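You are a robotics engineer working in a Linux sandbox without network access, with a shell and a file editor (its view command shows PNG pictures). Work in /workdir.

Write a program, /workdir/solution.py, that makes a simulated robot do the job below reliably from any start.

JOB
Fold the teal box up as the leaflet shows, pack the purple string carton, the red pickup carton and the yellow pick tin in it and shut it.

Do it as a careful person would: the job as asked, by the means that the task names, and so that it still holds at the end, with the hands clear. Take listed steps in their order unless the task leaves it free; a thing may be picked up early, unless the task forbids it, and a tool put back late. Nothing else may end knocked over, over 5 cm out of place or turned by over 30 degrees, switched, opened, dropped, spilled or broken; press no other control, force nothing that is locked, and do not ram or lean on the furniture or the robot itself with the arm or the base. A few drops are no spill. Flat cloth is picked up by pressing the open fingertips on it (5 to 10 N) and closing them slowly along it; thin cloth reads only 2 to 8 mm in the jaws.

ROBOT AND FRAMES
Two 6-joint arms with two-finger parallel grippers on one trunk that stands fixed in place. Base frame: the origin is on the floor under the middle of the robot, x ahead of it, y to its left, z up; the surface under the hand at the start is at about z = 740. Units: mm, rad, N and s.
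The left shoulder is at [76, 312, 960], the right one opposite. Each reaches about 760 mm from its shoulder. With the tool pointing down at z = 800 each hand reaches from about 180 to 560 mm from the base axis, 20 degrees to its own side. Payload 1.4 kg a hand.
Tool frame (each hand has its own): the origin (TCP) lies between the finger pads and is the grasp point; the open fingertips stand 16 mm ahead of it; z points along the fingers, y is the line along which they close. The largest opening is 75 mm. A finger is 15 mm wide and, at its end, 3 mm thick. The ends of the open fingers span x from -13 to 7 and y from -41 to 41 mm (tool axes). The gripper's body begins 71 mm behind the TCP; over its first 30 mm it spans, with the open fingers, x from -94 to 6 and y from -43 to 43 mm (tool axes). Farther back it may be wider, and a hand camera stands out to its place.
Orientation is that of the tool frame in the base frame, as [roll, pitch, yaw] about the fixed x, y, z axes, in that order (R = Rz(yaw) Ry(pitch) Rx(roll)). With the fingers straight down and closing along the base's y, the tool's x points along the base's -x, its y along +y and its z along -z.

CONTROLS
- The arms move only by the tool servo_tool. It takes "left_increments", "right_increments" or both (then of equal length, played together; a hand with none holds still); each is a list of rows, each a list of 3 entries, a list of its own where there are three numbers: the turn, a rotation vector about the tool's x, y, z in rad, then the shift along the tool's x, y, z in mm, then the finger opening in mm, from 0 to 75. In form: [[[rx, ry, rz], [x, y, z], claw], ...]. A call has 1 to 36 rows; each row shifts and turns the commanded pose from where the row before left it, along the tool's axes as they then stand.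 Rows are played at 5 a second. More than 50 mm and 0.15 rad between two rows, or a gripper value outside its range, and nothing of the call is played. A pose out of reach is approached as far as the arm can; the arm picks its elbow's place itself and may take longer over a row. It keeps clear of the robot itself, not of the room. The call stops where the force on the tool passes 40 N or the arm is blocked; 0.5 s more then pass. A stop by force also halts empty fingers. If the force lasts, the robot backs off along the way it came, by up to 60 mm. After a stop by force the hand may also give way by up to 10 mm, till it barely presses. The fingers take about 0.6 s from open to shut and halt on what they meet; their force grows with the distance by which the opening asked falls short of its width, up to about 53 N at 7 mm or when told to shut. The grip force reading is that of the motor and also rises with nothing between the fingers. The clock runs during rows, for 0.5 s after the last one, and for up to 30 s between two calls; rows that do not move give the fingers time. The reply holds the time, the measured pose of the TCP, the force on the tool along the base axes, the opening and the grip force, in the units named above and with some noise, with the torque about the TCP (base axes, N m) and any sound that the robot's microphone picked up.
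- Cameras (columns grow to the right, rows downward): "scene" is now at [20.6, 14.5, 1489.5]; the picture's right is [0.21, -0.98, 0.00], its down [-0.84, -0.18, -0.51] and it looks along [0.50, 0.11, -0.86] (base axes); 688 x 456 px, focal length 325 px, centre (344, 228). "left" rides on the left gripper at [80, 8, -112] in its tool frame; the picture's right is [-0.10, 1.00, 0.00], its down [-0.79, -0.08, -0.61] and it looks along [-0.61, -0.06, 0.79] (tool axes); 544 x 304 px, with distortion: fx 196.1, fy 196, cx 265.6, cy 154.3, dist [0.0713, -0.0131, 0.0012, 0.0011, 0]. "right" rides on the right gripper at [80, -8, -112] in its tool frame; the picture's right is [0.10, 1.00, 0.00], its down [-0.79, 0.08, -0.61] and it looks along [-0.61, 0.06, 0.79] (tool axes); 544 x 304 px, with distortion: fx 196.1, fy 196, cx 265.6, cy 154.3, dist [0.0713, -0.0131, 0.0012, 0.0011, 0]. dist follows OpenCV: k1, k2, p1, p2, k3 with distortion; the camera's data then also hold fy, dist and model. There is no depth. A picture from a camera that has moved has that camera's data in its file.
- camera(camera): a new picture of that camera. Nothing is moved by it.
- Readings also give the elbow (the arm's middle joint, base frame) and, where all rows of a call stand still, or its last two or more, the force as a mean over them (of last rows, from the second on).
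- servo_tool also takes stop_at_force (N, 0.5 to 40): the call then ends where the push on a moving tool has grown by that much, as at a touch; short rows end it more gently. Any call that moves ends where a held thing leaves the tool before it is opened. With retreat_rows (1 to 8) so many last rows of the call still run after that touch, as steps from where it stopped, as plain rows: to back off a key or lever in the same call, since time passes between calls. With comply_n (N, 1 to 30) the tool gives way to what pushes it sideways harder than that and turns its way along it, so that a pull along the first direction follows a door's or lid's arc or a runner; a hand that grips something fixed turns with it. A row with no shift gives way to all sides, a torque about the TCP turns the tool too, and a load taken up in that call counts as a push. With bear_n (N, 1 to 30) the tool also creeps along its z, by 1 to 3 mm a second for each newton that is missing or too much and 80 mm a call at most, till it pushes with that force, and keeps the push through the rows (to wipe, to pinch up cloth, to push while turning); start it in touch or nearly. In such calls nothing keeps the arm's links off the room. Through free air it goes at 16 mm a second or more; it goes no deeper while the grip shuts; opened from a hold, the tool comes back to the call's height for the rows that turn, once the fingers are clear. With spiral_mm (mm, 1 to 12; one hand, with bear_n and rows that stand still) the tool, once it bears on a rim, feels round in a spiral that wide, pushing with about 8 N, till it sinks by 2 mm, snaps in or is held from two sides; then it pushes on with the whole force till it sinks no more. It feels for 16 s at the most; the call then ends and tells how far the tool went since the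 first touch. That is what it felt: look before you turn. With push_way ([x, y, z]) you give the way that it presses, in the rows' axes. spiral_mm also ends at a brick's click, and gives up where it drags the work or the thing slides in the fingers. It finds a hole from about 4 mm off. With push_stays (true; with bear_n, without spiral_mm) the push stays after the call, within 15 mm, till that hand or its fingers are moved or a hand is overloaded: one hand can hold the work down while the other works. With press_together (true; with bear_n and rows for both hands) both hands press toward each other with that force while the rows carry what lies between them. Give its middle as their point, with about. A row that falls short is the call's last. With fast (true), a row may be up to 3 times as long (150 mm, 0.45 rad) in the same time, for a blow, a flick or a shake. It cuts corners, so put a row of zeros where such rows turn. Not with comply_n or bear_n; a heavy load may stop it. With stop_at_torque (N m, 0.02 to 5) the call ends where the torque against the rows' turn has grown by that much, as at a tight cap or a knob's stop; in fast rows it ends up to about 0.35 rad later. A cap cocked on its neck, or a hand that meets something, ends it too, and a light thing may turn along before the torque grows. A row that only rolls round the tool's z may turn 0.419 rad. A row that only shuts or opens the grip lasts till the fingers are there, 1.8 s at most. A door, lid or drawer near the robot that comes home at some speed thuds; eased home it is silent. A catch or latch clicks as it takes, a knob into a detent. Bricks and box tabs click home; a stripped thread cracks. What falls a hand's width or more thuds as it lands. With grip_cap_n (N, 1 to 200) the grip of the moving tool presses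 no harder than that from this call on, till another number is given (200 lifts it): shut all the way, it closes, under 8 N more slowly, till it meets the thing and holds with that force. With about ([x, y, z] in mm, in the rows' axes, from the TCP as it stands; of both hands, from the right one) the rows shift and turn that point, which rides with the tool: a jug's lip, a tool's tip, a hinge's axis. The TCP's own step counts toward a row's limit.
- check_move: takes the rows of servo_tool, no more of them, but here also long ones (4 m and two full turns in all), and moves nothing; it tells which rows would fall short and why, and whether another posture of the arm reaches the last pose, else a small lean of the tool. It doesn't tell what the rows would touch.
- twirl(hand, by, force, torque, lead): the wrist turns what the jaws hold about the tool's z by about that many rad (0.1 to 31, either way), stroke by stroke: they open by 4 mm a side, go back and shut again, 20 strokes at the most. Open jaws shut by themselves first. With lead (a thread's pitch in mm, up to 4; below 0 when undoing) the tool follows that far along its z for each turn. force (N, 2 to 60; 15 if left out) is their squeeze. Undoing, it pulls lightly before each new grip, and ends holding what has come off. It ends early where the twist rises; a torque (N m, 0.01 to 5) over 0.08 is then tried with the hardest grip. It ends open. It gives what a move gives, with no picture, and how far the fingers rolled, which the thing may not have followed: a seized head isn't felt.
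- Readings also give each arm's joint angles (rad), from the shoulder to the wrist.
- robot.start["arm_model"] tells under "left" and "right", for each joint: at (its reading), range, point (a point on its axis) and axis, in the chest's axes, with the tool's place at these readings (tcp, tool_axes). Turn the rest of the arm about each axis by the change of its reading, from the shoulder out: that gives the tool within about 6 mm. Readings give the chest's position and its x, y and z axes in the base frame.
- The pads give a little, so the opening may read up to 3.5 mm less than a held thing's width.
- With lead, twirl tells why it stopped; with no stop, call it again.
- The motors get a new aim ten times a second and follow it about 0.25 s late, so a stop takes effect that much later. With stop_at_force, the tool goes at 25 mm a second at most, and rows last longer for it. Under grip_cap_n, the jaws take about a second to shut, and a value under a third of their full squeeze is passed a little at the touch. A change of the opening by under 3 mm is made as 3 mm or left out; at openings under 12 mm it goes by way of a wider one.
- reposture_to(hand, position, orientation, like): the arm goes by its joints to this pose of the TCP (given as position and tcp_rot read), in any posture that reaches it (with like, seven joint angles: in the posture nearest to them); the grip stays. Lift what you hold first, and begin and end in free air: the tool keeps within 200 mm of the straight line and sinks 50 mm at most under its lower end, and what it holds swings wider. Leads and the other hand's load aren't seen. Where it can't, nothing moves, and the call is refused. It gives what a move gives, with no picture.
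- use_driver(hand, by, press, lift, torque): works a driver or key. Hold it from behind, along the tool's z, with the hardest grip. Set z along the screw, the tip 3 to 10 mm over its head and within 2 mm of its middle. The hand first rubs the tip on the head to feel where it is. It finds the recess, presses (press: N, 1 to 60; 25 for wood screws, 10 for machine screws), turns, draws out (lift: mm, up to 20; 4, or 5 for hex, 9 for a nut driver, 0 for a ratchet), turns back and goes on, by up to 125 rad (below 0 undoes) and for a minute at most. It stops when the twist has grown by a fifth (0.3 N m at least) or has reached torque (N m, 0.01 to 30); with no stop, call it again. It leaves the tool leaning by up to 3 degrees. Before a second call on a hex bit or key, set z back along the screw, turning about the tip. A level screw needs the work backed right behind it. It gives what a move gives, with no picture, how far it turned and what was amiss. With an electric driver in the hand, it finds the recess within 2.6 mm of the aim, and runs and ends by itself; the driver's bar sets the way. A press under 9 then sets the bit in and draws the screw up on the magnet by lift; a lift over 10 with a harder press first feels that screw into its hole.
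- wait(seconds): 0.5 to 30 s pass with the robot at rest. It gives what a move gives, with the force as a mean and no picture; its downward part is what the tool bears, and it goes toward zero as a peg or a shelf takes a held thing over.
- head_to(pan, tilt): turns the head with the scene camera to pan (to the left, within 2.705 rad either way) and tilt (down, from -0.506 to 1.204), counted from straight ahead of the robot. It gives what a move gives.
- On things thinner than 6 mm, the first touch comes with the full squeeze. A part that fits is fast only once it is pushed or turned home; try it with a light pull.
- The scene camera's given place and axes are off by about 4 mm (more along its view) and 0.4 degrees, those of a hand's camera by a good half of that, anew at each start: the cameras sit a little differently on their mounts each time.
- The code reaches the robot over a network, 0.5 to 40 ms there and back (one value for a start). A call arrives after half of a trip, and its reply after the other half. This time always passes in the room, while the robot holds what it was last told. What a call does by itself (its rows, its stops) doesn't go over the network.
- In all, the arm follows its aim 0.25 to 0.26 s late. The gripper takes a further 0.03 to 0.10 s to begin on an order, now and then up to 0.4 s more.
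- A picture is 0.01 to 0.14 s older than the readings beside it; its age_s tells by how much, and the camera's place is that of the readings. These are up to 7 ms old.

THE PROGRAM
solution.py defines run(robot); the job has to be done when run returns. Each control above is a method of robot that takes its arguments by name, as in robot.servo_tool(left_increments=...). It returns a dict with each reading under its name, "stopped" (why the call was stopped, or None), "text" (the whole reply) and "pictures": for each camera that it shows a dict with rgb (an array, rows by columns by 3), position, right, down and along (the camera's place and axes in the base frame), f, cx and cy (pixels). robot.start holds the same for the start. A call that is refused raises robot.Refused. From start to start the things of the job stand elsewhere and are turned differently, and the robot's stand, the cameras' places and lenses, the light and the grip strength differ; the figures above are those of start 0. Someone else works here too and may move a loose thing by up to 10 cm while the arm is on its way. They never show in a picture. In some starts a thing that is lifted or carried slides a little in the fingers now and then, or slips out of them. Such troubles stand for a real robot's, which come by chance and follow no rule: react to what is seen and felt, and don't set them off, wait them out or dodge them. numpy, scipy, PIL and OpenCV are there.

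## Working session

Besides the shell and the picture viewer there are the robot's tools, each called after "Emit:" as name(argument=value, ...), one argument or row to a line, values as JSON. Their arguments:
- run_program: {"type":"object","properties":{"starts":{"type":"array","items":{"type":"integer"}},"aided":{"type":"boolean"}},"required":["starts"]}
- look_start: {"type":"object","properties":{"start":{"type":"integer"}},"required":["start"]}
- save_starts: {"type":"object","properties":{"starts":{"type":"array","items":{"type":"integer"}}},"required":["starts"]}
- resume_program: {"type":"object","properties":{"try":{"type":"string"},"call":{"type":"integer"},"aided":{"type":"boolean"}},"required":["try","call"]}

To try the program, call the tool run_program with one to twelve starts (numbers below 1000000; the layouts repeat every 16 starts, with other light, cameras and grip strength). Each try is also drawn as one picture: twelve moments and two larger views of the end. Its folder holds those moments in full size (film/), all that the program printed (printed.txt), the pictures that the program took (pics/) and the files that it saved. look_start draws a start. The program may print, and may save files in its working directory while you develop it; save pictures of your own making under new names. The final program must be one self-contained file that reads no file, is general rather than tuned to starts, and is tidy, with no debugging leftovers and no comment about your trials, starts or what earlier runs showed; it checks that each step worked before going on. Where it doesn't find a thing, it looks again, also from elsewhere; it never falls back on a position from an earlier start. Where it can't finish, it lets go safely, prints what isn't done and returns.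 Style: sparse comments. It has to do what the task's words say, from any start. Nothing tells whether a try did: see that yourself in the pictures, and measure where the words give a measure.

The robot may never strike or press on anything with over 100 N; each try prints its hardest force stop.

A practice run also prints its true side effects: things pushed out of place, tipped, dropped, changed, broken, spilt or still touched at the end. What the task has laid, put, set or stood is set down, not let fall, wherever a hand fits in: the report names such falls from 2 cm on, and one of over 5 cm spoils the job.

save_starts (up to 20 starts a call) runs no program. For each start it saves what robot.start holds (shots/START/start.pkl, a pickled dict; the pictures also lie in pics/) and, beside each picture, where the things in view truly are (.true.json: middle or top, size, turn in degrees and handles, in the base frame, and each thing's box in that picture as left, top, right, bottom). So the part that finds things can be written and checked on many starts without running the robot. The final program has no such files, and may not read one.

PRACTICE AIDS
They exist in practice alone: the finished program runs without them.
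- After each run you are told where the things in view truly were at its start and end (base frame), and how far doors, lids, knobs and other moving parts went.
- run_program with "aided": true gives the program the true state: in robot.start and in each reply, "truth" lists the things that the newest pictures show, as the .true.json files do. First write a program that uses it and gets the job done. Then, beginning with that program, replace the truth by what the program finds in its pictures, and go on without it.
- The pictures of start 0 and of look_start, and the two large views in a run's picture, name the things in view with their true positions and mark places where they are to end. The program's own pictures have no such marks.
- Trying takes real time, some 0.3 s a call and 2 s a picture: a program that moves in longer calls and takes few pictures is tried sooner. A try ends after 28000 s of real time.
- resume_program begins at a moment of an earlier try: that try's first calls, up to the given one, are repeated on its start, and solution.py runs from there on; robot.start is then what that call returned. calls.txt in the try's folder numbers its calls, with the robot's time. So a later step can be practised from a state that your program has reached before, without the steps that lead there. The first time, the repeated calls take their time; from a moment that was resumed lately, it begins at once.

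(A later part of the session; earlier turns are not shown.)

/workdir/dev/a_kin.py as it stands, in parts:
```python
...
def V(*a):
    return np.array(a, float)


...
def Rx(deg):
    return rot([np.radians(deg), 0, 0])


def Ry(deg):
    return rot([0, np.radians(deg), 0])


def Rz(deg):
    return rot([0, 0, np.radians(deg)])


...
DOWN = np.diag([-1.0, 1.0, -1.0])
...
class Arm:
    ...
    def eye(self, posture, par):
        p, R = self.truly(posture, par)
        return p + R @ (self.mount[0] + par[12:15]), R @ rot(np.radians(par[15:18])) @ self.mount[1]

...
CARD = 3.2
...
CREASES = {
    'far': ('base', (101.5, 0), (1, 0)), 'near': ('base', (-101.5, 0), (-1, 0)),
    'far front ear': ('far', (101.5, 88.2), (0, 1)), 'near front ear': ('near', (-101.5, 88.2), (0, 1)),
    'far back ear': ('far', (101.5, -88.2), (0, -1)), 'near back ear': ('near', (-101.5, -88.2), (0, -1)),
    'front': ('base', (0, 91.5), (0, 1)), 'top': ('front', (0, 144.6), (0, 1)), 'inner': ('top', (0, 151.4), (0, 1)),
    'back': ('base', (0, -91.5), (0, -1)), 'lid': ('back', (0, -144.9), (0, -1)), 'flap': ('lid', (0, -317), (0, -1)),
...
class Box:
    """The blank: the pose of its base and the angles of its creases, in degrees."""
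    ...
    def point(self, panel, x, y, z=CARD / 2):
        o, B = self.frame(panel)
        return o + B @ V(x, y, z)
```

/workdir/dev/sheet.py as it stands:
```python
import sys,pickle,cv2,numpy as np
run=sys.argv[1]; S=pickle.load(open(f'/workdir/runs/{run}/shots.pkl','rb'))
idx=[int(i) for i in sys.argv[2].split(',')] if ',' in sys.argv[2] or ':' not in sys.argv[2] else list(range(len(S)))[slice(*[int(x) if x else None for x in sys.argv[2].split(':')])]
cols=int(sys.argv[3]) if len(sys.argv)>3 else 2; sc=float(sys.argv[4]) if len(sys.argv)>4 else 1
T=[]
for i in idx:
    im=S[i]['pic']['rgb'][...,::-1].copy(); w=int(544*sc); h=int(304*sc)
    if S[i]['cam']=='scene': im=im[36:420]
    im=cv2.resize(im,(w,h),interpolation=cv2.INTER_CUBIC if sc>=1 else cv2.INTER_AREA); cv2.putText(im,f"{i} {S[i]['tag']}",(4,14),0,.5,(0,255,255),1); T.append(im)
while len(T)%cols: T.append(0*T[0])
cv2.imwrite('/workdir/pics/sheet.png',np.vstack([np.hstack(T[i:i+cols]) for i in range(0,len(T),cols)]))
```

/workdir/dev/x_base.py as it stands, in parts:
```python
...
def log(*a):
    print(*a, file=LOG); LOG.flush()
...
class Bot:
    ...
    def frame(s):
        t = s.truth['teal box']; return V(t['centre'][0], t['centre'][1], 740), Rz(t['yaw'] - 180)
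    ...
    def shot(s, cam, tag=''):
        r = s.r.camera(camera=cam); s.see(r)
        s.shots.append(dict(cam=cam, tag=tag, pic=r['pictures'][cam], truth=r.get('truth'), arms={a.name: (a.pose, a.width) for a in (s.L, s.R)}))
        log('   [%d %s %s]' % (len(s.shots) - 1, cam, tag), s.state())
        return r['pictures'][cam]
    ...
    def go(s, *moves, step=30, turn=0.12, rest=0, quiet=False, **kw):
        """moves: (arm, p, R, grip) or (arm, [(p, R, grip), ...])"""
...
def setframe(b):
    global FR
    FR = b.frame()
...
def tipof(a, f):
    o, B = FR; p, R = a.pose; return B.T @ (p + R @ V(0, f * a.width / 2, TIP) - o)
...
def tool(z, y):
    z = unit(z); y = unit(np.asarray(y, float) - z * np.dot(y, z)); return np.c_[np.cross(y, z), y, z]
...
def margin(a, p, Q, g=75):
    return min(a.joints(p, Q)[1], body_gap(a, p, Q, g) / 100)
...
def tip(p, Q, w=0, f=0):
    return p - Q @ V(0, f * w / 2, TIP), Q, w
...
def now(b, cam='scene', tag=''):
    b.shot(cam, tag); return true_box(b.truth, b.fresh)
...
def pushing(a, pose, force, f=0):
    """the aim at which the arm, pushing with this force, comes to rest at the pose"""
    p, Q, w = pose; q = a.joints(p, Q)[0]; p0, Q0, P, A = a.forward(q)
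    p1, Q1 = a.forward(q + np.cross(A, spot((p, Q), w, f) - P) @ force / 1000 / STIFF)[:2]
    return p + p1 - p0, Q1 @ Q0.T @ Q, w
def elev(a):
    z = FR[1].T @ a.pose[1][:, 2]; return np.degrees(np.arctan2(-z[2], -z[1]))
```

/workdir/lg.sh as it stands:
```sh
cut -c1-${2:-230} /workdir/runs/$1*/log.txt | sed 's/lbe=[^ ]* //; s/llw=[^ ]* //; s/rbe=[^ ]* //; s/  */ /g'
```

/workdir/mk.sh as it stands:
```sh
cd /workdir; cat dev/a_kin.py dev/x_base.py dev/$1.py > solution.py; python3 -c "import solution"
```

```bash
cd /workdir; cat dev/e19.py; sh lg.sh 057 | tail -70; tail -12 runs/057_start1/calls.txt
```

```text
RESUME = '045_start1'
def main(b, robot):
    setframe(b); L, R = b.L, b.R
    box = now(b); setframe(b)
    def wall(fw, rest):
        top = np.interp(rest, (50, 100, 180), (48, 78, 88)); return box.but({'front': fw, 'top': top, 'inner': rest - top})
    H = Rx(15) @ DOWN
    def hand(el, lean=None): return box.B @ Rx(el - 90) @ Ry(-(np.interp(el, (45, 88), (0, 21)) if lean is None else lean)) @ DOWN
    def tell(tag): log('     fingers', tipof(L, -1), tipof(L, 1), 'el %.1f' % elev(L), L.width); b.shot('left', tag)
    b.go((R, [at(20, -40, 110, H), at(20, -40, 10, H)]), rest=0, quiet=True); b.go((R, [at(20, -40, -22, H)]), rest=1, step=6)
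    p, Q = L.pose
    def deep(el, w, Y, z, Fy=0, Fz=0): return pushing(L, tip(box.point('base', 0, Y, z), hand(el), w, 1), box.B @ V(0, -Fy, -Fz), 1)
    def under(fw, r, el, w, F=0, Fz=0, gap=0):
        o, B = wall(fw, 50).frame('front'); return pushing(L, tip(o + B @ V(0, 91.5 + r, -gap), hand(el), w, 1), B[:, 2] * F - V(0, 0, Fz), 1)
    b.go((L, [(p, Q, 0), (p + V(0, 0, 3), Q, 17), deep(35, 17, 165, 22), deep(35, 17, 137, 8, 1.5, 0)]), rest=1, step=10, quiet=True)
    b.go((L, [deep(35, 0, 138, 8, 1, 1)]), rest=3, quiet=True)
    b.go((L, [deep(el, 0, Y, 3, 0, 9) for el, Y in ((40, 141), (55, 145), (70, 145), (88, 145))]), rest=2, quiet=True); tell('bent'); robot.wait(seconds=6)
    b.go((L, [under(fw, 56, 88, 0, F) for fw, F in ((3, 0), (15, 3), (30, 5), (45, 6), (62, 6))]), rest=2, quiet=True); tell('lifted')
    b.go((L, [under(35, 56, 84, 0), under(35, 57, 82, 30, gap=8), deep(60, 75, 160, 20), deep(36, 75, 165, 9), deep(33, 75, 134, 10)]), rest=1, quiet=True); tell('under')
    def fwof(): t = tipof(L, 1); return np.degrees(np.arctan2(t[2] - 1.6, t[1] - 91.5) + 1.6 / 43), np.hypot(t[2] - 1.6, t[1] - 91.5)
    b.go((R, [pushing(R, at(22, -40, 3, H), box.B @ V(0, 3, -15))]), rest=1)
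    for C in ((25, 35, 45, 55, 65), (72, 80, 88), (90,)):
        b.go((L, [under(fw, 44, 33, 75, np.interp(fw, (25, 60, 88, 90), (0, 5.5, 8.5, 10))) for fw in C]), rest=1); tell('fw%d %s' % (C[-1], V(*fwof())))
    def vee(a, Fy, Fz, z, fw=90, d=28, lift=0):
        m = wall(fw, a); lo = m.point('front', 0, 90 + z, 0); up = m.point('inner', 0, 151.4 + d, -lift); y = box.B.T @ (lo - up)
        el = np.clip(np.degrees(np.arctan2(y[1], -y[2])), 33, 88)
        return pushing(L, tip(lo, hand(el), np.linalg.norm(y), 1), box.B @ V(0, -Fy, -Fz)), el
    for a, Fy, Fz, z, lift in ((55, 10, 0, 45, 6), (75, 9, 4, 41, 0), (95, 8, 8, 35, 0), (115, 7, 10, 30, 0), (130, 6, 10, 28, 0), (145, 5, 10, 27, 0), (160, 4, 9, 26, 0), (170, 3, 8, 26, 0)):
        P, el = vee(a, Fy, Fz, z, lift=lift); log('plan', a, 'el %.1f w %.1f' % (el, P[2]), round(margin(L, *P), 2))
        b.go((L, [P]), rest=2, step=12); tell('a%d' % a)
    p, Q, w = P
    b.go((L, [(p + V(0, 0, 1), Q, 0)]), rest=4); tell('shut')
    b.go((L, [(p + V(0, 0, 15), Q, 14)]), rest=2); tell('loose')
    b.go((L, [(p + V(0, 0, 16), Q, 0)]), rest=3); tell('shut')
    b.go((L, [(p + V(0, 0, 30), Q, 18)]), rest=2); tell('loose')
 [0 scene ] fw=0.9 iw=33.6 lfe=77.0 ls=86.6 rfe=82.9 rs=87.1 wt=8.9 box [391.0, -233.0, 741.0] 180.0 tilt 0
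432 right tip [ 23.3 -39.9 3.4] err [ 3.4 0.2 25.4] rot [-0.1 -0.3 -0.2] F [-3.2 -1.1 13.7] w 0.0 
 fingers [ -1.9 142.5 3.5] [ -1.9 145. 3.3] el 86.3 2.5
 [1 left bent] lfe=77.0 ls=86.6 rfe=82.8 rs=87.1 wt=87.2 box [391.0, -233.0, 741.0] 180.0 tilt 0
 fingers [ -1.4 116.7 53. ] [ -1.4 118.9 52.9] el 87.1 2.2
 [2 left lifted] fw=57.6 lfe=82.5 ls=81.7 rfe=85.0 rs=85.7 wt=29.3 box [391.0, -232.0, 742.0] -180.0 tilt 0
 fingers [ 1.3 95.3 73.5] [ 0.8 136.6 10.9] el 33.4 75.0
 [3 left under] fw=25.6 iw=6.4 lfe=77.1 ls=81.7 rfe=83.0 rs=85.7 wt=49.8 box [390.0, -232.0, 741.0] -180.0 tilt 0
451 right tip [ 23.4 -40. 3.2] err [19.2 -2.2 26.8] rot [ 0.7 -3.6 -1.4] F [-0.5 -3.4 14.2] w 0.0 
453 left tip [ 1.3 87.6 74. ] err [ 4.6 14.9 -27. ] rot [4.1 2.1 2.2] F [-0.9 3.6 -3.8] w 75.0 
 fingers [ 0.3 68.3 105.6] [ 0.4 108.9 42.5] el 32.8 75.0
 [4 left fw65 [69.1 44.4]] fw=64.9 iw=6.5 lfe=83.5 ls=79.8 rfe=85.6 rs=84.5 wt=49.7 box [390.0, -232.0, 741.0] -180.0 tilt 0
454 left tip [-0.7 68. 80.6] err [ 8.2 16.2 -20.4] rot [3.9 1.4 2.7] F [-3. 6.9 0.1] w 75.0 
 fingers [ -2.1 48.6 112. ] [-1.3 89.4 49.1] el 32.9 75.0
 [5 left fw88 [94.7 47.5]] fw=90.8 iw=6.5 lfe=97.7 ls=80.3 rfe=95.5 rs=84.4 wt=47.6 box [390.0, -232.0, 741.0] -180.0 tilt 0
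455 left tip [-0.6 67.1 80.9] err [ 10.6 19.9 -22.6] rot [4.4 1.8 3.1] F [-2.2 8.8 1.1] w 75.0 
 fingers [ -1.9 47.7 112.3] [-1.3 88.5 49.4] el 32.9 75.0
 [6 left fw90 [95.7 47.9]] fw=91.4 iw=6.5 lfe=98.7 ls=80.4 rfe=103.5 rs=84.2 wt=47.6 box [390.0, -232.0, 741.0] -180.0 tilt 0
plan 55 el 35.1 w 44.2 0.82
457 left tip [-2.3 73.2 67.3] err [ 7.9 18. -19. ] rot [4.1 2.6 2.7] F [ 1.2 5.6 -0.2] w 45.0 
 fingers [-3.1 61.2 85.7] [-3.4 87.2 48.9] el 35.3 45.0
 [7 left a55] fw=91.4 iw=6.5 lfe=98.7 ls=80.4 rfe=103.3 rs=84.2 wt=47.6 box [389.0, -234.0, 741.0] -179.0 tilt 0
plan 75 el 53.4 w 42.7 0.69
458 left tip [-1.5 72. 59.5] err [10.7 16.1 2.7] rot [2.1 1. 2. ] F [-1.2 8.3 4.8] w 41.9 
 fingers [-4.6 54.3 72.2] [-5. 87.6 46.8] el 52.8 41.9
 [8 left a75] fw=91.6 iw=19.5 lfe=98.8 ls=80.6 rfe=106.4 rs=84.1 wt=46.4 box [389.0, -234.0, 741.0] -179.0 tilt 0
plan 95 el 60.5 w 41.6 0.61
460 left tip [-2.1 71.7 54. ] err [15.2 5.7 29.6] rot [-1.3 -0.2 0.9] F [-0.8 8.4 8.1] w 41.9 
 fingers [-5.3 52.6 64.6] [-5.4 88.7 43.3] el 59.5 41.9
 [9 left a95] fw=91.5 iw=30.0 lfe=98.8 ls=81.6 rfe=104.1 rs=84.1 wt=49.0 box [389.0, -234.0, 741.0] -179.0 tilt 0
plan 115 el 65.8 w 37.6 0.55
461 left tip [-2.2 72.5 50.4] err [18.1 -1.6 45.8] rot [-3.5 -1. 0.6] F [-1.7 9.3 12.1] w 38.1 
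 fingers [-5.5 54.4 58.7] [-5.4 88.6 42.1] el 64.2 38.1
 [10 left a115] fw=91.3 iw=36.9 lfe=98.8 ls=82.6 rfe=102.0 rs=84.1 wt=52.0 box [389.0, -234.0, 741.0] -179.0 tilt 0
plan 130 el 70.7 w 32.6 0.47
462 left tip [-2.4 73.6 48.3] err [17.6 -4.2 49.7] rot [-3.6 -1.3 0.8] F [-1.3 9.7 13.3] w 34.7 
 fingers [-5.7 56.4 54.5] [-5.7 88.8 42.1] el 69.0 34.7
 [11 left a130] fw=91.1 iw=49.9 lfe=97.7 ls=83.3 rfe=99.3 rs=84.1 wt=49.2 box [389.0, -234.0, 741.0] -179.0 tilt 0
plan 145 el 76.2 w 26.5 0.38
465 left tip [-2.9 76.6 29.2] err [16.3 -6.2 35.6] rot [-2.8 -2.5 0.8] F [-1.4 8.3 9.6] w 25.7 ['stopped in row 3 (left hand): the held thing left the tool; the comman']
 fingers [-6.3 63.1 32.4] [-6.2 88. 25.9] el 75.3 25.7
 [12 left a145] fw=90.5 iw=55.6 lfe=91.4 ls=89.5 rfe=91.9 rs=89.5 wt=91.6 box [389.0, -236.0, 741.0] -179.0 tilt 0
plan 160 el 80.2 w 19.7 0.31
467 left tip [-2.3 81.4 24.5] err [14.5 -6.5 30.5] rot [-3.1 -1.7 0.6] F [ 6.1 -5.1 9.5] w 18.3 ['stopped in row 3 (left hand): the held thing left the tool; the comman']
 fingers [-5.8 69.4 26.3] [-5.7 87.3 22.7] el 78.7 18.3
 [13 left a160] fw=88.9 iw=68.2 lfe=89.6 ls=90.0 rfe=89.6 rs=90.1 wt=93.2 box [390.0, -236.0, 741.0] -179.0 tilt 0
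plan 170 el 83.5 w 14.9 0.25
468 left tip [-3.4 82.3 25.4] err [11.5 -8.9 29.8] rot [-3.5 -1.9 0.6] F [2.5 0.7 6.7] w 18.3 
 fingers [-5.8 70.1 26.8] [-5.8 88.2 24.1] el 81.6 18.3
 [14 left a170] fw=88.9 iw=68.7 lfe=89.6 ls=90.0 rfe=89.6 rs=90.0 wt=92.8 box [390.0, -236.0, 741.0] -179.0 tilt 0
470 left tip [-3.4 82.3 25.1] err [11.5 -8.9 28.5] rot [-3.4 -1.8 0.7] F [-1.9 6.5 7.4] w 17.7 
 fingers [-5.8 70.5 26.4] [-5.9 88. 23.9] el 81.8 17.7
 [15 left shut] fw=88.9 iw=70.0 lfe=89.6 ls=90.0 rfe=89.6 rs=90.0 wt=91.9 box [390.0, -236.0, 741.0] -179.0 tilt 0
471 left tip [-3.4 82.7 26. ] err [11.4 -8.7 15.4] rot [-3.4 -1.8 0.7] F [-5.4 11.6 2.1] w 18.0 
 fingers [-5.9 70.7 27.2] [-5.9 88.5 24.7] el 81.8 18.0
 [16 left loose] fw=88.9 iw=71.0 lfe=89.6 ls=90.0 rfe=89.6 rs=90.0 wt=91.2 box [390.0, -236.0, 741.0] -179.0 tilt 0
472 left tip [-3.3 82.8 26.1] err [11.5 -8.6 14.5] rot [-3.3 -1.8 0.7] F [-4.6 12. 1.5] w 17.4 
 fingers [-5.8 71.2 27.3] [-5.8 88.4 24.8] el 81.9 17.4
 [17 left shut] fw=88.8 iw=72.5 lfe=89.5 ls=90.0 rfe=89.5 rs=90.0 wt=90.2 box [390.0, -236.0, 741.0] -179.0 tilt 0
474 left tip [-5.4 83.3 31.4] err [ 9.3 -8.6 5.8] rot [-2.5 -2. 0.7] F [-0.5 4.7 0. ] w 18.3 
 fingers [-7.8 71.1 32.6] [-7.8 89.3 30.3] el 82.8 18.3
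 [18 left loose] fw=88.8 iw=70.5 lfe=89.5 ls=89.9 rfe=89.5 rs=90.0 wt=90.2 box [389.0, -236.0, 741.0] -179.0 tilt 0
234 466.8 s servo_tool
235 466.8 s camera
236 468.0 s servo_tool
237 468.0 s camera
238 469.5 s servo_tool
239 469.5 s camera
240 470.6 s servo_tool
241 470.6 s camera
242 472.0 s servo_tool
243 472.0 s camera
244 473.6 s servo_tool
245 473.6 s camera
```

```bash
cd /workdir; cat > dev/e20.py <<'EOF'
RESUME = '057_start1'
def main(b, robot):
    setframe(b); L, R = b.L, b.R
    box = now(b); setframe(b)
    def hand(el): return box.B @ Rx(el - 90) @ Ry(-21) @ DOWN
    def tell(tag): log('     fingers', tipof(L, -1), tipof(L, 1), 'el %.1f' % elev(L), L.width); b.shot('left', tag)
    def P(z, w, Fz, el=86, Fy=0): return pushing(L, tip(box.point('base', -5, 90.5, z), hand(el), w, 1), box.B @ V(0, -Fy, -Fz))
    for z, w, Fz in ((22, 22, 6), (14, 26, 7), (7, 30, 7)):
        b.go((L, [P(z, w, Fz)]), rest=2, step=12); tell('z%d' % z)
    p, Q, w = P(7, 30, 0)
    b.go((L, [(p, Q, 30)]), rest=1); tell('relaxed')
    for w in (22, 14, 0):
        p, Q, _ = P(8, max(w, 9), 0)
        b.go((L, [(p, Q, w)]), rest=3); tell('shut%d' % w)
    b.go((L, [(*P(9, 9, -3, el=76)[:2], 0)]), rest=3); tell('roll')
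    b.go((L, [(*P(8, 9, 0, el=86)[:2], 0)]), rest=3); tell('back')
    b.go((L, [P(9, 16, 0)]), rest=3); tell('loose')
EOF
sh mk.sh e20
```

```text
(no output)
```

Emit:
resume_program(
  try="057_start1",
  call=244,
  aided=true,
)

```text
start 1: the program ran to its end; ended at 489 s after 22 calls; force stops 0; side effects: order box is still touched; order box front is still touched; picture: runs/058_start1/film.png
truly, at the start (base frame, mm): teal box middle [424.0, -125.0, 741.0], turned -177.0 degrees; purple string carton middle [483.0, 184.0, 750.0], turned -95.0 degrees; teal box inside top [424.0, -127.0, 743.0], turned -177.0 degrees; red pickup carton middle [396.0, 186.0, 753.0], turned -102.0 degrees; yellow pick tin middle [656.0, 148.0, 749.0], turned -2.0 degrees; teal box right side middle [296.0, -132.0, 741.0], turned to -0.0 degrees (shut 90.0, open 0.0); teal box right front ear middle [290.0, -14.0, 741.0], turned to -0.0 degrees (shut 90.0, open 0.0); teal box right back ear middle [302.0, -249.0, 741.0], turned to 0.0 degrees (shut 90.0, open 0.0); teal box front wall middle [418.0, -7.0, 741.0], turned to -0.0 degrees (shut 90.0, open 0.0); teal box wall top middle [416.0, 23.0, 741.0], turned to -0.0 degrees (shut 90.0, open 0.0); teal box inner wall middle [415.0, 52.0, 741.0], turned to -0.0 degrees (shut 90.0, open 0.0); teal box back wall middle [430.0, -243.0, 741.0], turned to -0.0 degrees (shut 90.0, open 0.0); caddy middle [500.0, 440.0, 756.0], turned -90.0 degrees; teal box right lid wing middle [318.0, -366.0, 741.0], turned to 0.0 degrees (shut 90.0, open 0.0); teal box left side middle [552.0, -118.0, 741.0], turned to 0.0 degrees (shut 90.0, open 0.0); teal box left front ear middle [546.0, -1.0, 741.0], turned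 to -0.0 degrees (shut 90.0, open 0.0)
truly, at the end (base frame, mm): teal box middle [384.0, -219.0, 741.0], turned -179.0 degrees; purple string carton middle [483.0, 184.0, 750.0], turned -95.0 degrees; teal box inside top [384.0, -221.0, 743.0], turned -179.0 degrees; yellow pick tin middle [656.0, 148.0, 749.0], turned -2.0 degrees; teal box inner wall middle [382.0, -134.0, 770.0], turned to 102.9 degrees (shut 90.0, open 0.0); teal box front wall middle [382.0, -127.0, 768.0], turned to 89.7 degrees (shut 90.0, open 0.0); teal box wall top middle [382.0, -131.0, 795.0], turned to 76.1 degrees (shut 90.0, open 0.0); teal box right front ear middle [309.0, -132.0, 769.0], turned to 89.6 degrees (shut 90.0, open 0.0); teal box left back ear middle [459.0, -310.0, 769.0], turned to 80.5 degrees (shut 90.0, open 0.0); teal box back wall middle [386.0, -337.0, 741.0], turned to 0.1 degrees (shut 90.0, open 0.0); teal box left side middle [486.0, -217.0, 768.0], turned to 88.6 degrees (shut 90.0, open 0.0); teal box right back ear middle [313.0, -313.0, 769.0], turned to 82.7 degrees (shut 90.0, open 0.0); teal box right side middle [282.0, -221.0, 768.0], turned to 88.7 degrees (shut 90.0, open 0.0); teal box lid middle [389.0, -450.0, 742.0], turned to -0.1 degrees (shut 90.0, open 0.0); teal box left lid wing middle [507.0, -451.0, 742.0], turned to 1.0 degrees (shut 90.0, open 0.0); teal box right lid wing middle [271.0, -456.0, 742.0], turned to 0.1 degrees (shut 90.0, open 0.0)
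truly, parts that move: teal box right side turns from 90 (shut) to 0 (open) degrees: -0 at the start, -0 to 90.1 on the way, 88.7 at the end; teal box right front ear turns from 90 (shut) to 0 (open) degrees: -0 at the start, -0 to 106.4 on the way, 89.6 at the end; teal box right back ear turns from 90 (shut) to 0 (open) degrees: 0 at the start, 0 to 82.9 on the way, 82.7 at the end; teal box front wall turns from 90 (shut) to 0 (open) degrees: -0 at the start, -0.1 to 91.6 on the way, 89.7 at the end; teal box wall top turns from 90 (shut) to 0 (open) degrees: -0 at the start, -0 to 95.4 on the way, 76.1 at the end; teal box inner wall turns from 90 (shut) to 0 (open) degrees: -0 at the start, -0.5 to 107.3 on the way, 102.9 at the end; teal box back wall turns from 90 (shut) to 0 (open) degrees: -0 at the start, -2.4 to 0.4 on the way, 0.1 at the end; teal box right lid wing turns from 90 (shut) to 0 (open) degrees: 0 at the start, 0 to 0.1 on the way, 0.1 at the end
```

```bash
cd /workdir; sh lg.sh 058
```

```text
 [0 scene ] fw=88.8 iw=70.5 lfe=89.5 ls=89.9 rfe=89.5 rs=90.0 wt=90.2 box [389.0, -236.0, 741.0] -179.0 tilt 0
475 left tip [-5.5 81.3 20.9] err [ 10. -11.8 27. ] rot [-3.2 -2.2 0.2] F [-0.1 2.1 5.4] w 21.7 
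 fingers [-5.5 70.4 21.6] [-5.5 92.1 20.2] el 86.2 21.7
 [1 left z22] fw=88.9 iw=65.0 lfe=89.5 ls=89.9 rfe=89.5 rs=89.9 wt=95.4 box [389.0, -236.0, 741.0] -179.0 tilt 0
476 left tip [-6.6 79.4 10.3] err [ 10.8 -14.5 29.1] rot [-3.7 -2.8 0.4] F [-2.7 5.3 5.5] w 25.4 
 fingers [-6.6 66.8 11.1] [-6.6 92.1 9.5] el 86.4 25.4
 [2 left z14] fw=88.9 iw=65.2 lfe=89.5 ls=89.9 rfe=89.5 rs=89.9 wt=95.2 box [389.0, -236.0, 741.0] -179.0 tilt 0
478 left tip [-7.3 79.8 4.1] err [ 10.5 -12.6 29.7] rot [-3.2 -2.4 0.7] F [-1.5 3.3 7.8] w 30.1 
 fingers [-7.2 64.8 5. ] [-7.4 94.9 3.3] el 87.0 30.1
 [3 left z7] fw=88.9 iw=64.7 lfe=89.5 ls=89.9 rfe=89.5 rs=89.9 wt=95.2 box [389.0, -236.0, 741.0] -179.0 tilt 0
479 left tip [-4.3 76.5 7.6] err [ 0.8 0.9 -0.4] rot [-0. 0.1 0.2] F [ 7.6 -9.7 -0.7] w 30.7 
 fingers [-4.2 61.2 8.7] [-4.4 91.8 6.6] el 86.1 30.7
 [4 left relaxed] fw=88.7 iw=63.2 lfe=89.5 ls=89.9 rfe=89.5 rs=89.8 wt=92.5 box [389.0, -236.0, 741.0] -179.0 tilt 0
481 left tip [-4.6 81.6 6.9] err [ 0.3 1.9 -2. ] rot [ 0.7 -0.3 0.3] F [ 2.1 -3.2 1.2] w 20.1 
 fingers [-4.6 71.6 7.5] [-4.7 91.7 6.3] el 86.8 20.1
 [5 left shut22] fw=88.8 iw=85.9 lfe=89.5 ls=89.8 rfe=89.5 rs=89.8 wt=81.1 box [389.0, -236.0, 741.0] -179.0 tilt 0
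483 left tip [-4.4 85.4 7. ] err [ 0.4 1.7 -1.5] rot [ 0.6 -0.5 -0. ] F [ 2.1 -4.1 -1.2] w 15.2 ['stopped in row 3 (left hand): the held thing left the tool; the comman']
 fingers [-4.5 77.8 7.5] [-4.4 93. 6.6] el 86.6 15.2
 [6 left shut14] fw=89.6 iw=106.3 lfe=89.6 ls=89.8 rfe=89.6 rs=89.8 wt=69.8 box [389.0, -236.0, 741.0] -179.0 tilt 0
485 left tip [-5.1 90.4 7.4] err [-0.1 4.2 -1.1] rot [ 1.2 -0.4 -0.4] F [ 3.5 -7. 0.3] w 9.0 
 fingers [-5.1 85.9 7.6] [-5. 94.9 7.2] el 87.0 9.0
 [7 left shut0] fw=89.8 iw=107.3 lfe=89.6 ls=88.7 rfe=89.6 rs=88.7 wt=73.0 box [389.0, -233.0, 741.0] -178.0 tilt 0
486 left tip [-6.1 99.6 7.9] err [ -8.1 23.2 -18.7] rot [ 7.6 0.3 -0.3] F [ 4.3 -11.3 0.2] w 10.8 
 fingers [-7.8 97.1 8.7] [ -7.7 107.8 7.1] el 81.2 10.8
 [8 left roll] bw=-2.4 fw=89.7 iw=107.3 lfe=89.6 ls=88.6 l=-1.1 rfe=89.6 rs=88.7 wt=71.6 box [384.0, -220.0, 746.0] -178.0 tilt 3
488 left tip [-4.6 88. 7. ] err [-5.2 17.2 -2.2] rot [ 3.8 0.7 -0.3] F [-3.9 6.8 1.1] w 8.4 
 fingers [-10.8 99.8 7. ] [-10.8 108.2 6.9] el 89.6 8.4
 [9 left back] fw=90.0 iw=105.4 lfe=89.6 ls=88.6 rfe=89.6 rs=88.7 wt=74.9 box [384.0, -219.0, 741.0] -179.0 tilt 0
489 left tip [-3.9 82.9 8.7] err [-3.2 16.7 -1.6] rot [3.4 0.7 0.1] F [-2.3 5.5 2.5] w 16.7 
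 fingers [-8.6 91.6 8.8] [ -8.6 108.3 8.7] el 89.4 16.7
 [10 left loose] fw=89.7 iw=102.9 lfe=89.6 ls=88.6 rfe=89.6 rs=88.7 wt=76.1 box [384.0, -219.0, 741.0] -179.0 tilt 0
```

```bash
cd /workdir; python3 dev/sheet.py 058_start1 3:11 4 0.9; ls runs/058_start1 runs/058_start1/film; grep -i -c click runs/058_start1/*.txt
```

```text
runs/058_start1:
calls.txt
film
film.png
log.txt
pics
printed.txt
shots.pkl
solution.py
states.pkl

runs/058_start1/film:
00_426s.png
01_426s.png
02_450s.png
03_450s.png
04_450s.png
05_450s.png
06_474s.png
07_474s.png
08_474s.png
09_474s.png
10_489s.png
11_489s.png
runs/058_start1/calls.txt:0
runs/058_start1/log.txt:0
runs/058_start1/printed.txt:0
```

View /workdir/runs/058_start1/film.png

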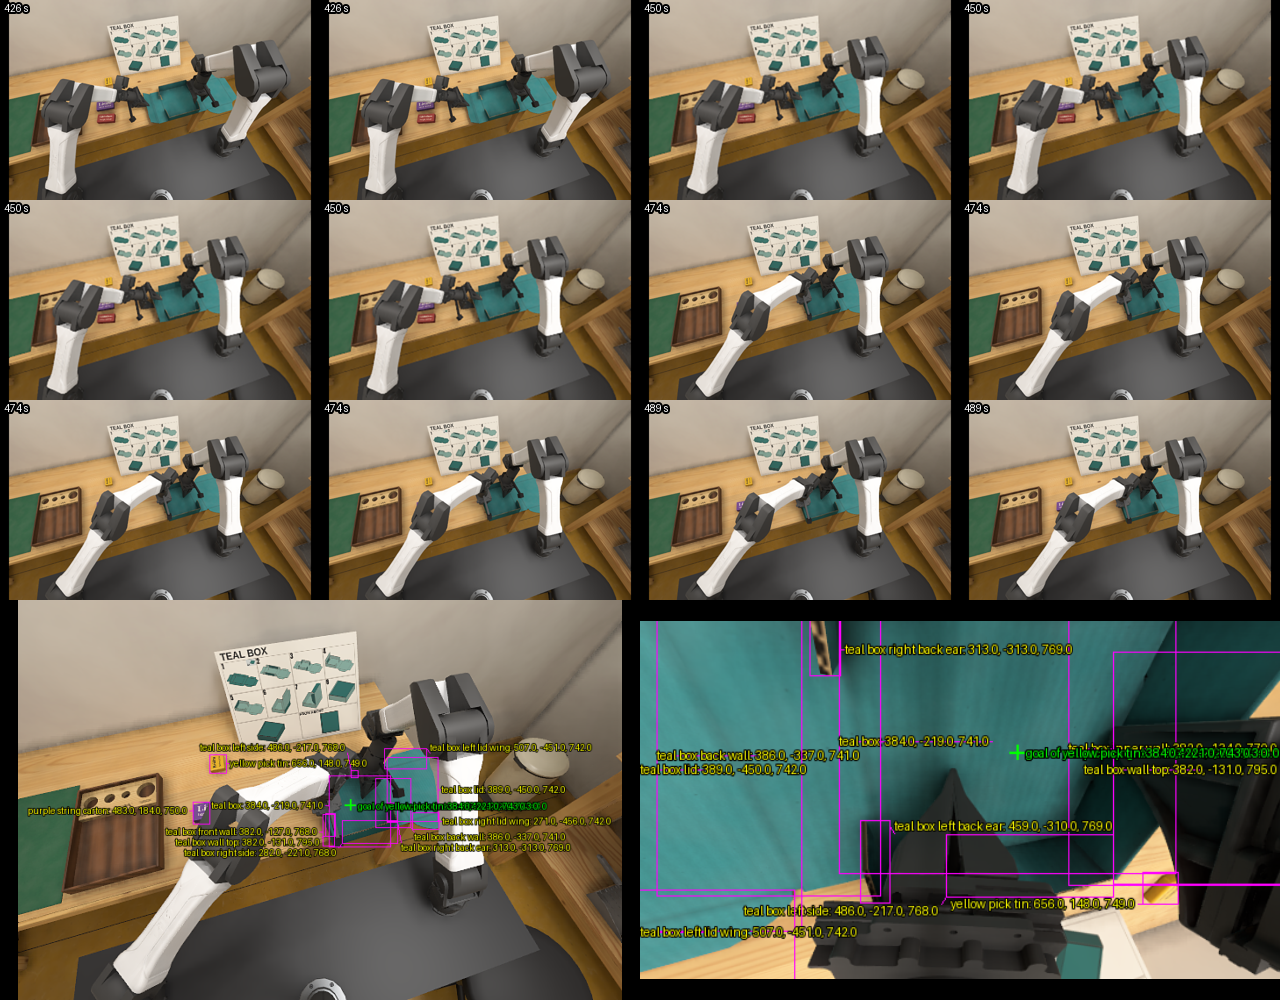

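```bash
cd /workdir; cat dev/off.py; cat >> dev/x_base.py <<'EOF'
def wing_grip(box, wing, rho=32, depth=16, lean=20, flip=1, w=0, back=0):
    sx = 1 if wing == 'far wing' else -1; o, B = box.frame(wing)
    Q = tool(B @ V(-sx * np.sin(np.radians(lean)), np.cos(np.radians(lean)), 0), B[:, 2])
    if Q[:, 0] @ B[:, 0] * sx * flip > 0: Q = Q @ Rz(180)
    return tip(o + B @ V(sx * (96.8 + rho), -310.5 + .39 * rho + depth, CARD / 2) - back * Q[:, 2], Q, w)
EOF
cat > /tmp/t1.py <<'EOF'
exec(open('/workdir/dev/off.py').read())
base = dict.fromkeys(CREASES, 0.)
for xc, yc in ((390,-220),(390,-150),(340,-220),(440,-220),(440,-150)):
    print('box', xc, yc)
    for wing in ('near wing','far wing'):
        for flip in (1,-1):
            for lean in (0,20):
                row=[]
                for lam in (10,30,50,70,90):
                    m=[margin(R,*wing_grip(Box(V(xc,yc,740),np.eye(3),{**base,'back':lam,wing:e}),wing,lean=lean,flip=flip)) for e in (0,40,80,120,155)]
                    row.append('%d:'%lam+' '.join('%4.1f'%x for x in m))
                print(wing[:4],flip,'%2d'%lean,' | '.join(row))
EOF
python3 /tmp/t1.py
```

```text
import sys,os,pickle,re; os.chdir('/tmp')
exec(open('/workdir/dev/a_kin.py').read()+open('/workdir/dev/x_base.py').read())
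st=pickle.load(open('/workdir/shots/1/start.pkl','rb')); R=Arm('right',st); L=Arm('left',st)
box 390 -220
near 1  0 10:-0.5 -0.5 -1.0 -0.9 -0.9 | 30:-0.2 -0.5 -0.9 -0.3 -0.4 | 50: 0.0 -0.8 -0.5  0.0  0.0 | 70:-0.3 -0.9 -0.0  0.2  0.2 | 90:-1.0 -0.2  0.3  0.3  0.3
near 1 20 10:-0.3 -0.4 -0.9 -0.5 -0.9 | 30: 0.1 -0.6 -0.7 -0.1 -0.5 | 50: 0.1 -0.9 -0.3  0.1 -0.2 | 70:-0.2 -0.7  0.3  0.2  0.0 | 90:-1.0  0.1  0.3  0.2  0.0
near -1  0 10:-0.9 -0.9 -0.9 -0.9 -0.8 | 30:-0.3 -0.3 -0.2 -0.2 -0.2 | 50: 0.1  0.1  0.1  0.1  0.1 | 70: 0.3  0.3  0.3  0.3 -0.0 | 90: 0.3  0.3  0.3  0.1 -0.6
near -1 20 10:-0.6 -0.3 -0.2 -0.5 -0.8 | 30:-0.1  0.1  0.1 -0.1 -0.3 | 50: 0.3  0.4  0.3  0.1 -0.1 | 70: 0.5  0.4  0.4  0.2 -0.2 | 90: 0.1  0.5  0.3 -0.2 -0.7
far  1  0 10:-1.8 -1.5 -1.1 -1.0 -0.9 | 30:-1.2 -0.9 -0.7 -1.0 -0.7 | 50:-0.7 -0.4 -0.5 -0.6 -0.8 | 70:-0.3 -0.3 -0.0 -0.2 -1.0 | 90:-0.2 -0.2  0.1  0.1 -0.6
far  1 20 10:-2.1 -1.6 -0.8 -1.0 -0.4 | 30:-1.7 -1.1 -0.5 -0.7 -0.7 | 50:-1.3 -0.8 -0.2 -0.4 -1.1 | 70:-1.0 -0.6 -0.0 -0.1 -0.8 | 90:-0.9 -0.6 -0.1  0.2 -0.5
far  -1  0 10:-1.1 -1.2 -1.2 -1.3 -1.3 | 30:-0.7 -0.6 -0.6 -0.7 -0.7 | 50:-0.4 -0.5 -0.5 -0.4 -0.4 | 70:-0.7 -0.0  0.0 -0.0 -0.0 | 90:-1.1 -0.3  0.2  0.1  0.1
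far  -1 20 10:-1.6 -1.4 -1.0 -0.7 -0.7 | 30:-1.1 -0.8 -0.4 -0.3 -0.2 | 50:-0.7 -0.5 -0.2  0.2  0.4 | 70:-0.7 -0.5  0.0  0.4  0.6 | 90:-1.1 -0.5 -0.0  0.4  0.6
box 390 -150
near 1  0 10:-0.2 -0.3 -1.0 -0.5 -0.6 | 30: 0.1 -0.6 -0.8 -0.1 -0.1 | 50:-0.1 -1.0 -0.3  0.2  0.2 | 70:-0.6 -0.5  0.3  0.3  0.3 | 90:-0.7  0.2  0.3  0.3  0.3
near 1 20 10:-0.0 -0.5 -0.9 -0.2 -0.6 | 30: 0.2 -0.7 -0.5  0.0 -0.2 | 50:-0.0 -1.0  0.0  0.2 -0.0 | 70:-0.6 -0.2  0.4  0.2  0.0 | 90:-0.6  0.4  0.3  0.1 -0.0
near -1  0 10:-0.4 -0.4 -0.4 -0.3 -0.3 | 30:-0.0 -0.0 -0.0  0.0  0.0 | 50: 0.2  0.2  0.2  0.2  0.2 | 70: 0.3  0.3  0.3  0.3 -0.3 | 90: 0.3  0.3  0.3 -0.2 -0.9
near -1 20 10:-0.2  0.0  0.0 -0.2 -0.4 | 30: 0.2  0.4  0.3  0.1 -0.1 | 50: 0.4  0.4  0.4  0.2  0.0 | 70: 0.1  0.5  0.4  0.1 -0.4 | 90: 0.2  0.4  0.2 -0.4 -0.9
far  1  0 10:-1.4 -1.1 -1.0 -1.0 -0.9 | 30:-0.8 -0.6 -0.6 -0.9 -0.6 | 50:-0.4 -0.4 -0.1 -0.4 -1.0 | 70:-0.2 -0.3  0.1 -0.1 -0.8 | 90:-0.2 -0.2  0.0  0.2 -0.4
far  1 20 10:-1.8 -1.2 -0.6 -0.9 -0.5 | 30:-1.4 -0.8 -0.3 -0.5 -0.9 | 50:-1.0 -0.6 -0.0 -0.2 -0.9 | 70:-0.8 -0.5 -0.0  0.1 -0.6 | 90:-0.9 -0.7 -0.4  0.3 -0.3
far  -1  0 10:-0.8 -0.8 -0.8 -0.8 -0.9 | 30:-0.6 -0.6 -0.6 -0.6 -0.6 | 50:-0.6 -0.0 -0.0 -0.1 -0.1 | 70:-0.9 -0.2  0.2  0.1  0.1 | 90:-0.9 -0.5  0.1  0.1  0.1
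far  -1 20 10:-1.2 -0.9 -0.5 -0.4 -0.5 | 30:-0.8 -0.6 -0.4  0.2  0.3 | 50:-0.7 -0.5  0.0  0.4  0.6 | 70:-0.8 -0.5  0.0  0.4  0.6 | 90:-1.0 -0.6 -0.2  0.3  0.6
box 340 -220
near 1  0 10:-0.4 -0.5 -1.0 -0.7 -0.8 | 30:-0.1 -0.4 -1.0 -0.3 -0.3 | 50: 0.1 -0.6 -0.7  0.0  0.0 | 70:-0.1 -1.1 -0.1  0.2  0.3 | 90:-1.0 -0.1  0.3  0.3  0.3
near 1 20 10:-0.3 -0.3 -1.0 -0.4 -0.8 | 30: 0.0 -0.5 -0.8 -0.1 -0.3 | 50: 0.2 -0.7 -0.4  0.1 -0.1 | 70: 0.1 -0.9  0.3  0.2  0.1 | 90:-0.9  0.1  0.3  0.2  0.1
near -1  0 10:-0.6 -0.6 -0.6 -0.6 -0.6 | 30:-0.2 -0.2 -0.2 -0.2 -0.2 | 50: 0.1  0.1  0.1  0.1  0.1 | 70: 0.2  0.2  0.2  0.2  0.1 | 90: 0.2  0.3  0.3  0.1 -0.6
near -1 20 10:-0.5 -0.2 -0.2 -0.3 -0.6 | 30:-0.1  0.1  0.1 -0.0 -0.2 | 50: 0.2  0.3  0.3  0.1 -0.0 | 70: 0.4  0.0  0.4  0.2 -0.1 | 90:-0.3  0.3  0.2 -0.2 -0.7
far  1  0 10:-1.4 -1.1 -1.0 -1.0 -0.9 | 30:-0.8 -0.7 -0.8 -1.1 -0.4 | 50:-0.4 -0.5 -0.2 -0.7 -0.8 | 70:-0.1  0.0  0.1 -0.3 -1.0 | 90: 0.1  0.1  0.2  0.1 -0.6
far  1 20 10:-1.7 -1.2 -0.7 -1.1 -0.3 | 30:-1.3 -0.7 -0.3 -0.8 -0.6 | 50:-0.8 -0.5  0.0 -0.4 -1.0 | 70:-0.5 -0.5  0.2 -0.1 -0.8 | 90:-0.5 -0.5  0.1  0.3 -0.5
far  -1  0 10:-0.9 -0.9 -0.9 -0.9 -0.9 | 30:-0.7 -0.7 -0.7 -0.7 -0.7 | 50:-0.4 -0.1 -0.1 -0.2 -0.2 | 70:-0.7  0.0  0.2  0.1  0.1 | 90:-1.1 -0.3  0.3  0.2  0.2
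far  -1 20 10:-1.3 -1.0 -0.6 -0.5 -0.6 | 30:-0.8 -0.7 -0.5 -0.0  0.0 | 50:-0.7 -0.5  0.0  0.3  0.4 | 70:-0.7 -0.2  0.2  0.5  0.6 | 90:-1.1 -0.5  0.1  0.4  0.6
box 440 -220
near 1  0 10:-0.7 -0.7 -1.0 -1.0 -0.9 | 30:-0.2 -0.6 -0.8 -0.4 -0.6 | 50:-0.1 -0.9 -0.4 -0.0 -0.1 | 70:-0.5 -0.8  0.0  0.2  0.2 | 90:-1.0 -0.2  0.3  0.3  0.3
near 1 20 10:-0.3 -0.5 -0.9 -0.8 -0.9 | 30: 0.1 -0.7 -0.5 -0.2 -0.7 | 50:-0.1 -1.1 -0.2  0.0 -0.3 | 70:-0.4 -0.6  0.3  0.1 -0.1 | 90:-1.0 -0.0  0.4  0.1 -0.1
near -1  0 10:-0.9 -0.9 -0.9 -0.9 -0.9 | 30:-0.4 -0.4 -0.4 -0.3 -0.3 | 50: 0.0  0.0  0.0  0.0  0.0 | 70: 0.2  0.3  0.3  0.3 -0.1 | 90: 0.3  0.3  0.3  0.0 -0.6
near -1 20 10:-0.8 -0.4 -0.4 -0.7 -0.8 | 30:-0.1  0.1  0.1 -0.2 -0.5 | 50: 0.3  0.4  0.3  0.1 -0.2 | 70: 0.6  0.6  0.4  0.2 -0.2 | 90: 0.6  0.6  0.3 -0.2 -0.7
far  1  0 10:-2.2 -1.9 -1.5 -1.1 -1.0 | 30:-1.6 -1.3 -0.9 -1.0 -0.7 | 50:-1.1 -0.9 -0.4 -0.6 -0.9 | 70:-0.8 -0.6 -0.3 -0.2 -0.9 | 90:-0.6 -0.5 -0.2  0.1 -0.6
far  1 20 10:-2.6 -2.0 -1.2 -1.0 -0.6 | 30:-2.1 -1.6 -0.7 -0.6 -0.9 | 50:-1.7 -1.2 -0.3 -0.3 -1.0 | 70:-1.4 -1.0 -0.3 -0.0 -0.8 | 90:-1.3 -1.0 -0.3  0.2 -0.5
far  -1  0 10:-1.5 -1.5 -1.6 -1.6 -1.7 | 30:-0.9 -0.9 -1.0 -1.1 -1.1 | 50:-0.5 -0.4 -0.5 -0.5 -0.6 | 70:-0.8 -0.3 -0.3 -0.3 -0.3 | 90:-1.1 -0.3 -0.1 -0.3 -0.2
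far  -1 20 10:-2.0 -1.7 -1.4 -1.0 -1.0 | 30:-1.5 -1.2 -0.8 -0.4 -0.3 | 50:-1.1 -0.8 -0.4 -0.0  0.2 | 70:-0.8 -0.6 -0.3  0.2  0.5 | 90:-1.1 -0.5 -0.3  0.2  0.5
box 440 -150
near 1  0 10:-0.3 -0.4 -1.1 -0.7 -0.9 | 30: 0.0 -0.6 -0.7 -0.2 -0.2 | 50:-0.2 -1.1 -0.2  0.1  0.1 | 70:-0.7 -0.5  0.3  0.3  0.3 | 90:-0.8  0.1  0.3  0.3  0.3
near 1 20 10:-0.0 -0.6 -0.8 -0.4 -0.8 | 30: 0.1 -0.9 -0.4 -0.0 -0.4 | 50:-0.3 -0.8  0.1  0.1 -0.1 | 70:-0.8 -0.2  0.4  0.1 -0.1 | 90:-0.7  0.3  0.3  0.0 -0.1
near -1  0 10:-0.6 -0.6 -0.5 -0.5 -0.5 | 30:-0.1 -0.1 -0.1 -0.1 -0.1 | 50: 0.2  0.2  0.2  0.2  0.1 | 70: 0.3  0.3  0.3  0.3 -0.4 | 90: 0.3  0.3  0.3 -0.2 -0.8
near -1 20 10:-0.3  0.0 -0.0 -0.3 -0.7 | 30: 0.2  0.4  0.3  0.0 -0.2 | 50: 0.5  0.6  0.4  0.2 -0.1 | 70: 0.6  0.6  0.4  0.1 -0.4 | 90: 0.6  0.5  0.2 -0.4 -0.9
far  1  0 10:-1.8 -1.5 -1.1 -0.9 -0.9 | 30:-1.2 -1.0 -0.6 -0.8 -0.6 | 50:-0.8 -0.6 -0.4 -0.4 -1.1 | 70:-0.6 -0.5 -0.3 -0.1 -0.7 | 90:-0.7 -0.6 -0.2  0.0 -0.4
far  1 20 10:-2.2 -1.7 -0.8 -0.8 -0.6 | 30:-1.8 -1.3 -0.4 -0.4 -1.1 | 50:-1.5 -1.0 -0.3 -0.1 -0.8 | 70:-1.3 -1.0 -0.3  0.1 -0.6 | 90:-1.4 -1.2 -0.5  0.2 -0.4
far  -1  0 10:-1.1 -1.1 -1.2 -1.2 -1.3 | 30:-0.5 -0.5 -0.6 -0.6 -0.7 | 50:-0.6 -0.4 -0.3 -0.3 -0.3 | 70:-0.9 -0.2 -0.1 -0.2 -0.3 | 90:-1.0 -0.5 -0.1 -0.3 -0.2
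far  -1 20 10:-1.7 -1.4 -0.9 -0.5 -0.5 | 30:-1.2 -0.9 -0.4 -0.1  0.2 | 50:-0.8 -0.6 -0.3  0.3  0.5 | 70:-0.8 -0.5 -0.3  0.3  0.5 | 90:-1.0 -0.6 -0.4  0.1  0.5
```

```bash
cd /workdir; cat > /tmp/t1.py <<'EOF'
exec(open('/workdir/dev/off.py').read())
import itertools
base = dict.fromkeys(CREASES, 0.)
for wing in ('far wing','near wing'):
  for xc, yc in ((300,-220),(340,-220),(390,-220),(340,-150),(390,-150)):
    for th in (-30,-15,0,15):
        res=[]
        for flip,lean,l0,l1 in itertools.product((1,-1),(-15,0,15,30,50,70),(0,15,30,45),(0,15,30,45)):
            m=9
            for e in (0,155,40,80,120):
                m=min(m,margin(R,*wing_grip(Box(V(xc,yc,740),Rz(th),{**base,'back':50,'lid':l0+(l1-l0)*e/155,wing:e}),wing,lean=lean,flip=flip)))
                if m<-.05: break
            res.append((round(m,2),flip,lean,l0,l1))
        res.sort(reverse=True); print(wing[:4],xc,yc,th,[tuple(float(x) for x in r) for r in res[:4] if r[0]>-.05])
EOF
python3 /tmp/t1.py | sed 's/\.0\b//g'
```

```text
far  300 -220 -30 [(0.08, 1, 15, 30, 45), (0.06, 1, 15, 15, 45), (0.03, 1, 15, 45, 45)]
far  300 -220 -15 []
far  300 -220 0 []
far  300 -220 15 []
far  340 -220 -30 [(-0, 1, 15, 30, 45), (-0.01, 1, 15, 15, 45)]
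far  340 -220 -15 []
far  340 -220 0 []
far  340 -220 15 []
far  390 -220 -30 []
far  390 -220 -15 []
far  390 -220 0 []
far  390 -220 15 []
far  340 -150 -30 [(0.16, 1, 15, 15, 45), (0.16, 1, 0, 45, 45), (0.16, 1, 0, 30, 45), (0.16, 1, 0, 15, 45)]
far  340 -150 -15 []
far  340 -150 0 []
far  340 -150 15 []
far  390 -150 -30 [(0.12, 1, 0, 45, 45), (0.12, 1, 0, 30, 45), (0.12, 1, 0, 15, 45), (0.12, 1, 0, 0, 45)]
far  390 -150 -15 []
far  390 -150 0 []
far  390 -150 15 []
near 300 -220 -30 [(-0.03, 1, 70, 45, 0), (-0.04, 1, 50, 45, 30), (-0.04, 1, 50, 45, 15), (-0.04, 1, 50, 45, 0)]
near 300 -220 -15 [(0.15, -1, 0, 0, 15), (0.15, -1, 0, 0, 0), (0.13, -1, -15, 30, 15), (0.13, -1, -15, 30, 0)]
near 300 -220 0 [(0.21, -1, -15, 45, 30), (0.19, -1, 0, 15, 15), (0.19, -1, -15, 45, 15), (0.18, -1, 0, 30, 15)]
near 300 -220 15 [(0.23, -1, 0, 30, 30), (0.23, -1, -15, 45, 30), (0.16, -1, 0, 45, 30), (0.16, -1, -15, 45, 45)]
near 340 -220 -30 [(0.07, 1, 0, 45, 45), (0.07, 1, 0, 45, 0), (0.05, 1, 0, 45, 15), (0.04, 1, 0, 45, 30)]
near 340 -220 -15 [(0.2, -1, -15, 45, 15), (0.2, -1, -15, 45, 0), (0.2, -1, -15, 30, 15), (0.18, -1, 0, 0, 0)]
near 340 -220 0 [(0.22, -1, -15, 45, 15), (0.21, -1, 0, 30, 15), (0.21, -1, 0, 15, 15), (0.18, -1, 0, 45, 15)]
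near 340 -220 15 [(0.22, -1, -15, 45, 30), (0.14, -1, 0, 45, 30), (0.14, -1, 0, 30, 30), (0.14, -1, -15, 45, 15)]
near 390 -220 -30 [(0.28, 1, 15, 45, 15), (0.25, 1, 15, 45, 30), (0.25, 1, 15, 45, 0), (0.24, -1, -15, 30, 0)]
near 390 -220 -15 [(0.22, -1, 0, 45, 0), (0.22, -1, 0, 30, 0), (0.22, -1, 0, 15, 0), (0.22, -1, 0, 0, 0)]
near 390 -220 0 [(0.19, -1, -15, 45, 15), (0.15, -1, -15, 45, 0), (0.12, -1, -15, 30, 15), (0.1, -1, 0, 45, 15)]
near 390 -220 15 [(0.17, -1, -15, 45, 30), (0.1, -1, -15, 45, 15), (0.09, -1, 0, 45, 15), (0.09, -1, 0, 30, 15)]
near 340 -150 -30 [(0.25, 1, 15, 45, 30), (0.25, 1, 0, 45, 45), (0.23, 1, 30, 45, 0), (0.18, 1, 30, 45, 15)]
near 340 -150 -15 [(0.24, -1, 0, 45, 0), (0.16, -1, -15, 30, 0), (0.16, -1, -15, 0, 0), (0.15, -1, -15, 45, 0)]
near 340 -150 0 [(0.21, -1, -15, 45, 0), (0.2, -1, 0, 45, 0), (0.2, -1, 0, 15, 0), (0.2, -1, 0, 0, 0)]
near 340 -150 15 [(0.21, -1, -15, 45, 15), (0.17, -1, 0, 45, 15), (0.17, -1, 0, 30, 15), (0.17, -1, 0, 15, 15)]
near 390 -150 -30 [(0.35, 1, 15, 45, 15), (0.29, 1, 0, 45, 45), (0.29, 1, 0, 45, 30), (0.25, 1, 15, 45, 30)]
near 390 -150 -15 [(0.11, -1, -15, 45, 0), (0.11, -1, -15, 30, 0), (0.11, -1, -15, 15, 0), (0.11, -1, -15, 0, 0)]
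near 390 -150 0 [(0.19, -1, -15, 45, 0), (0.19, -1, -15, 30, 0), (0.18, -1, 0, 45, 0), (0.18, -1, 0, 30, 0)]
near 390 -150 15 [(0.17, -1, -15, 45, 15), (0.1, -1, -15, 45, 0), (0.09, -1, 0, 45, 15), (0.09, -1, 0, 30, 15)]
```

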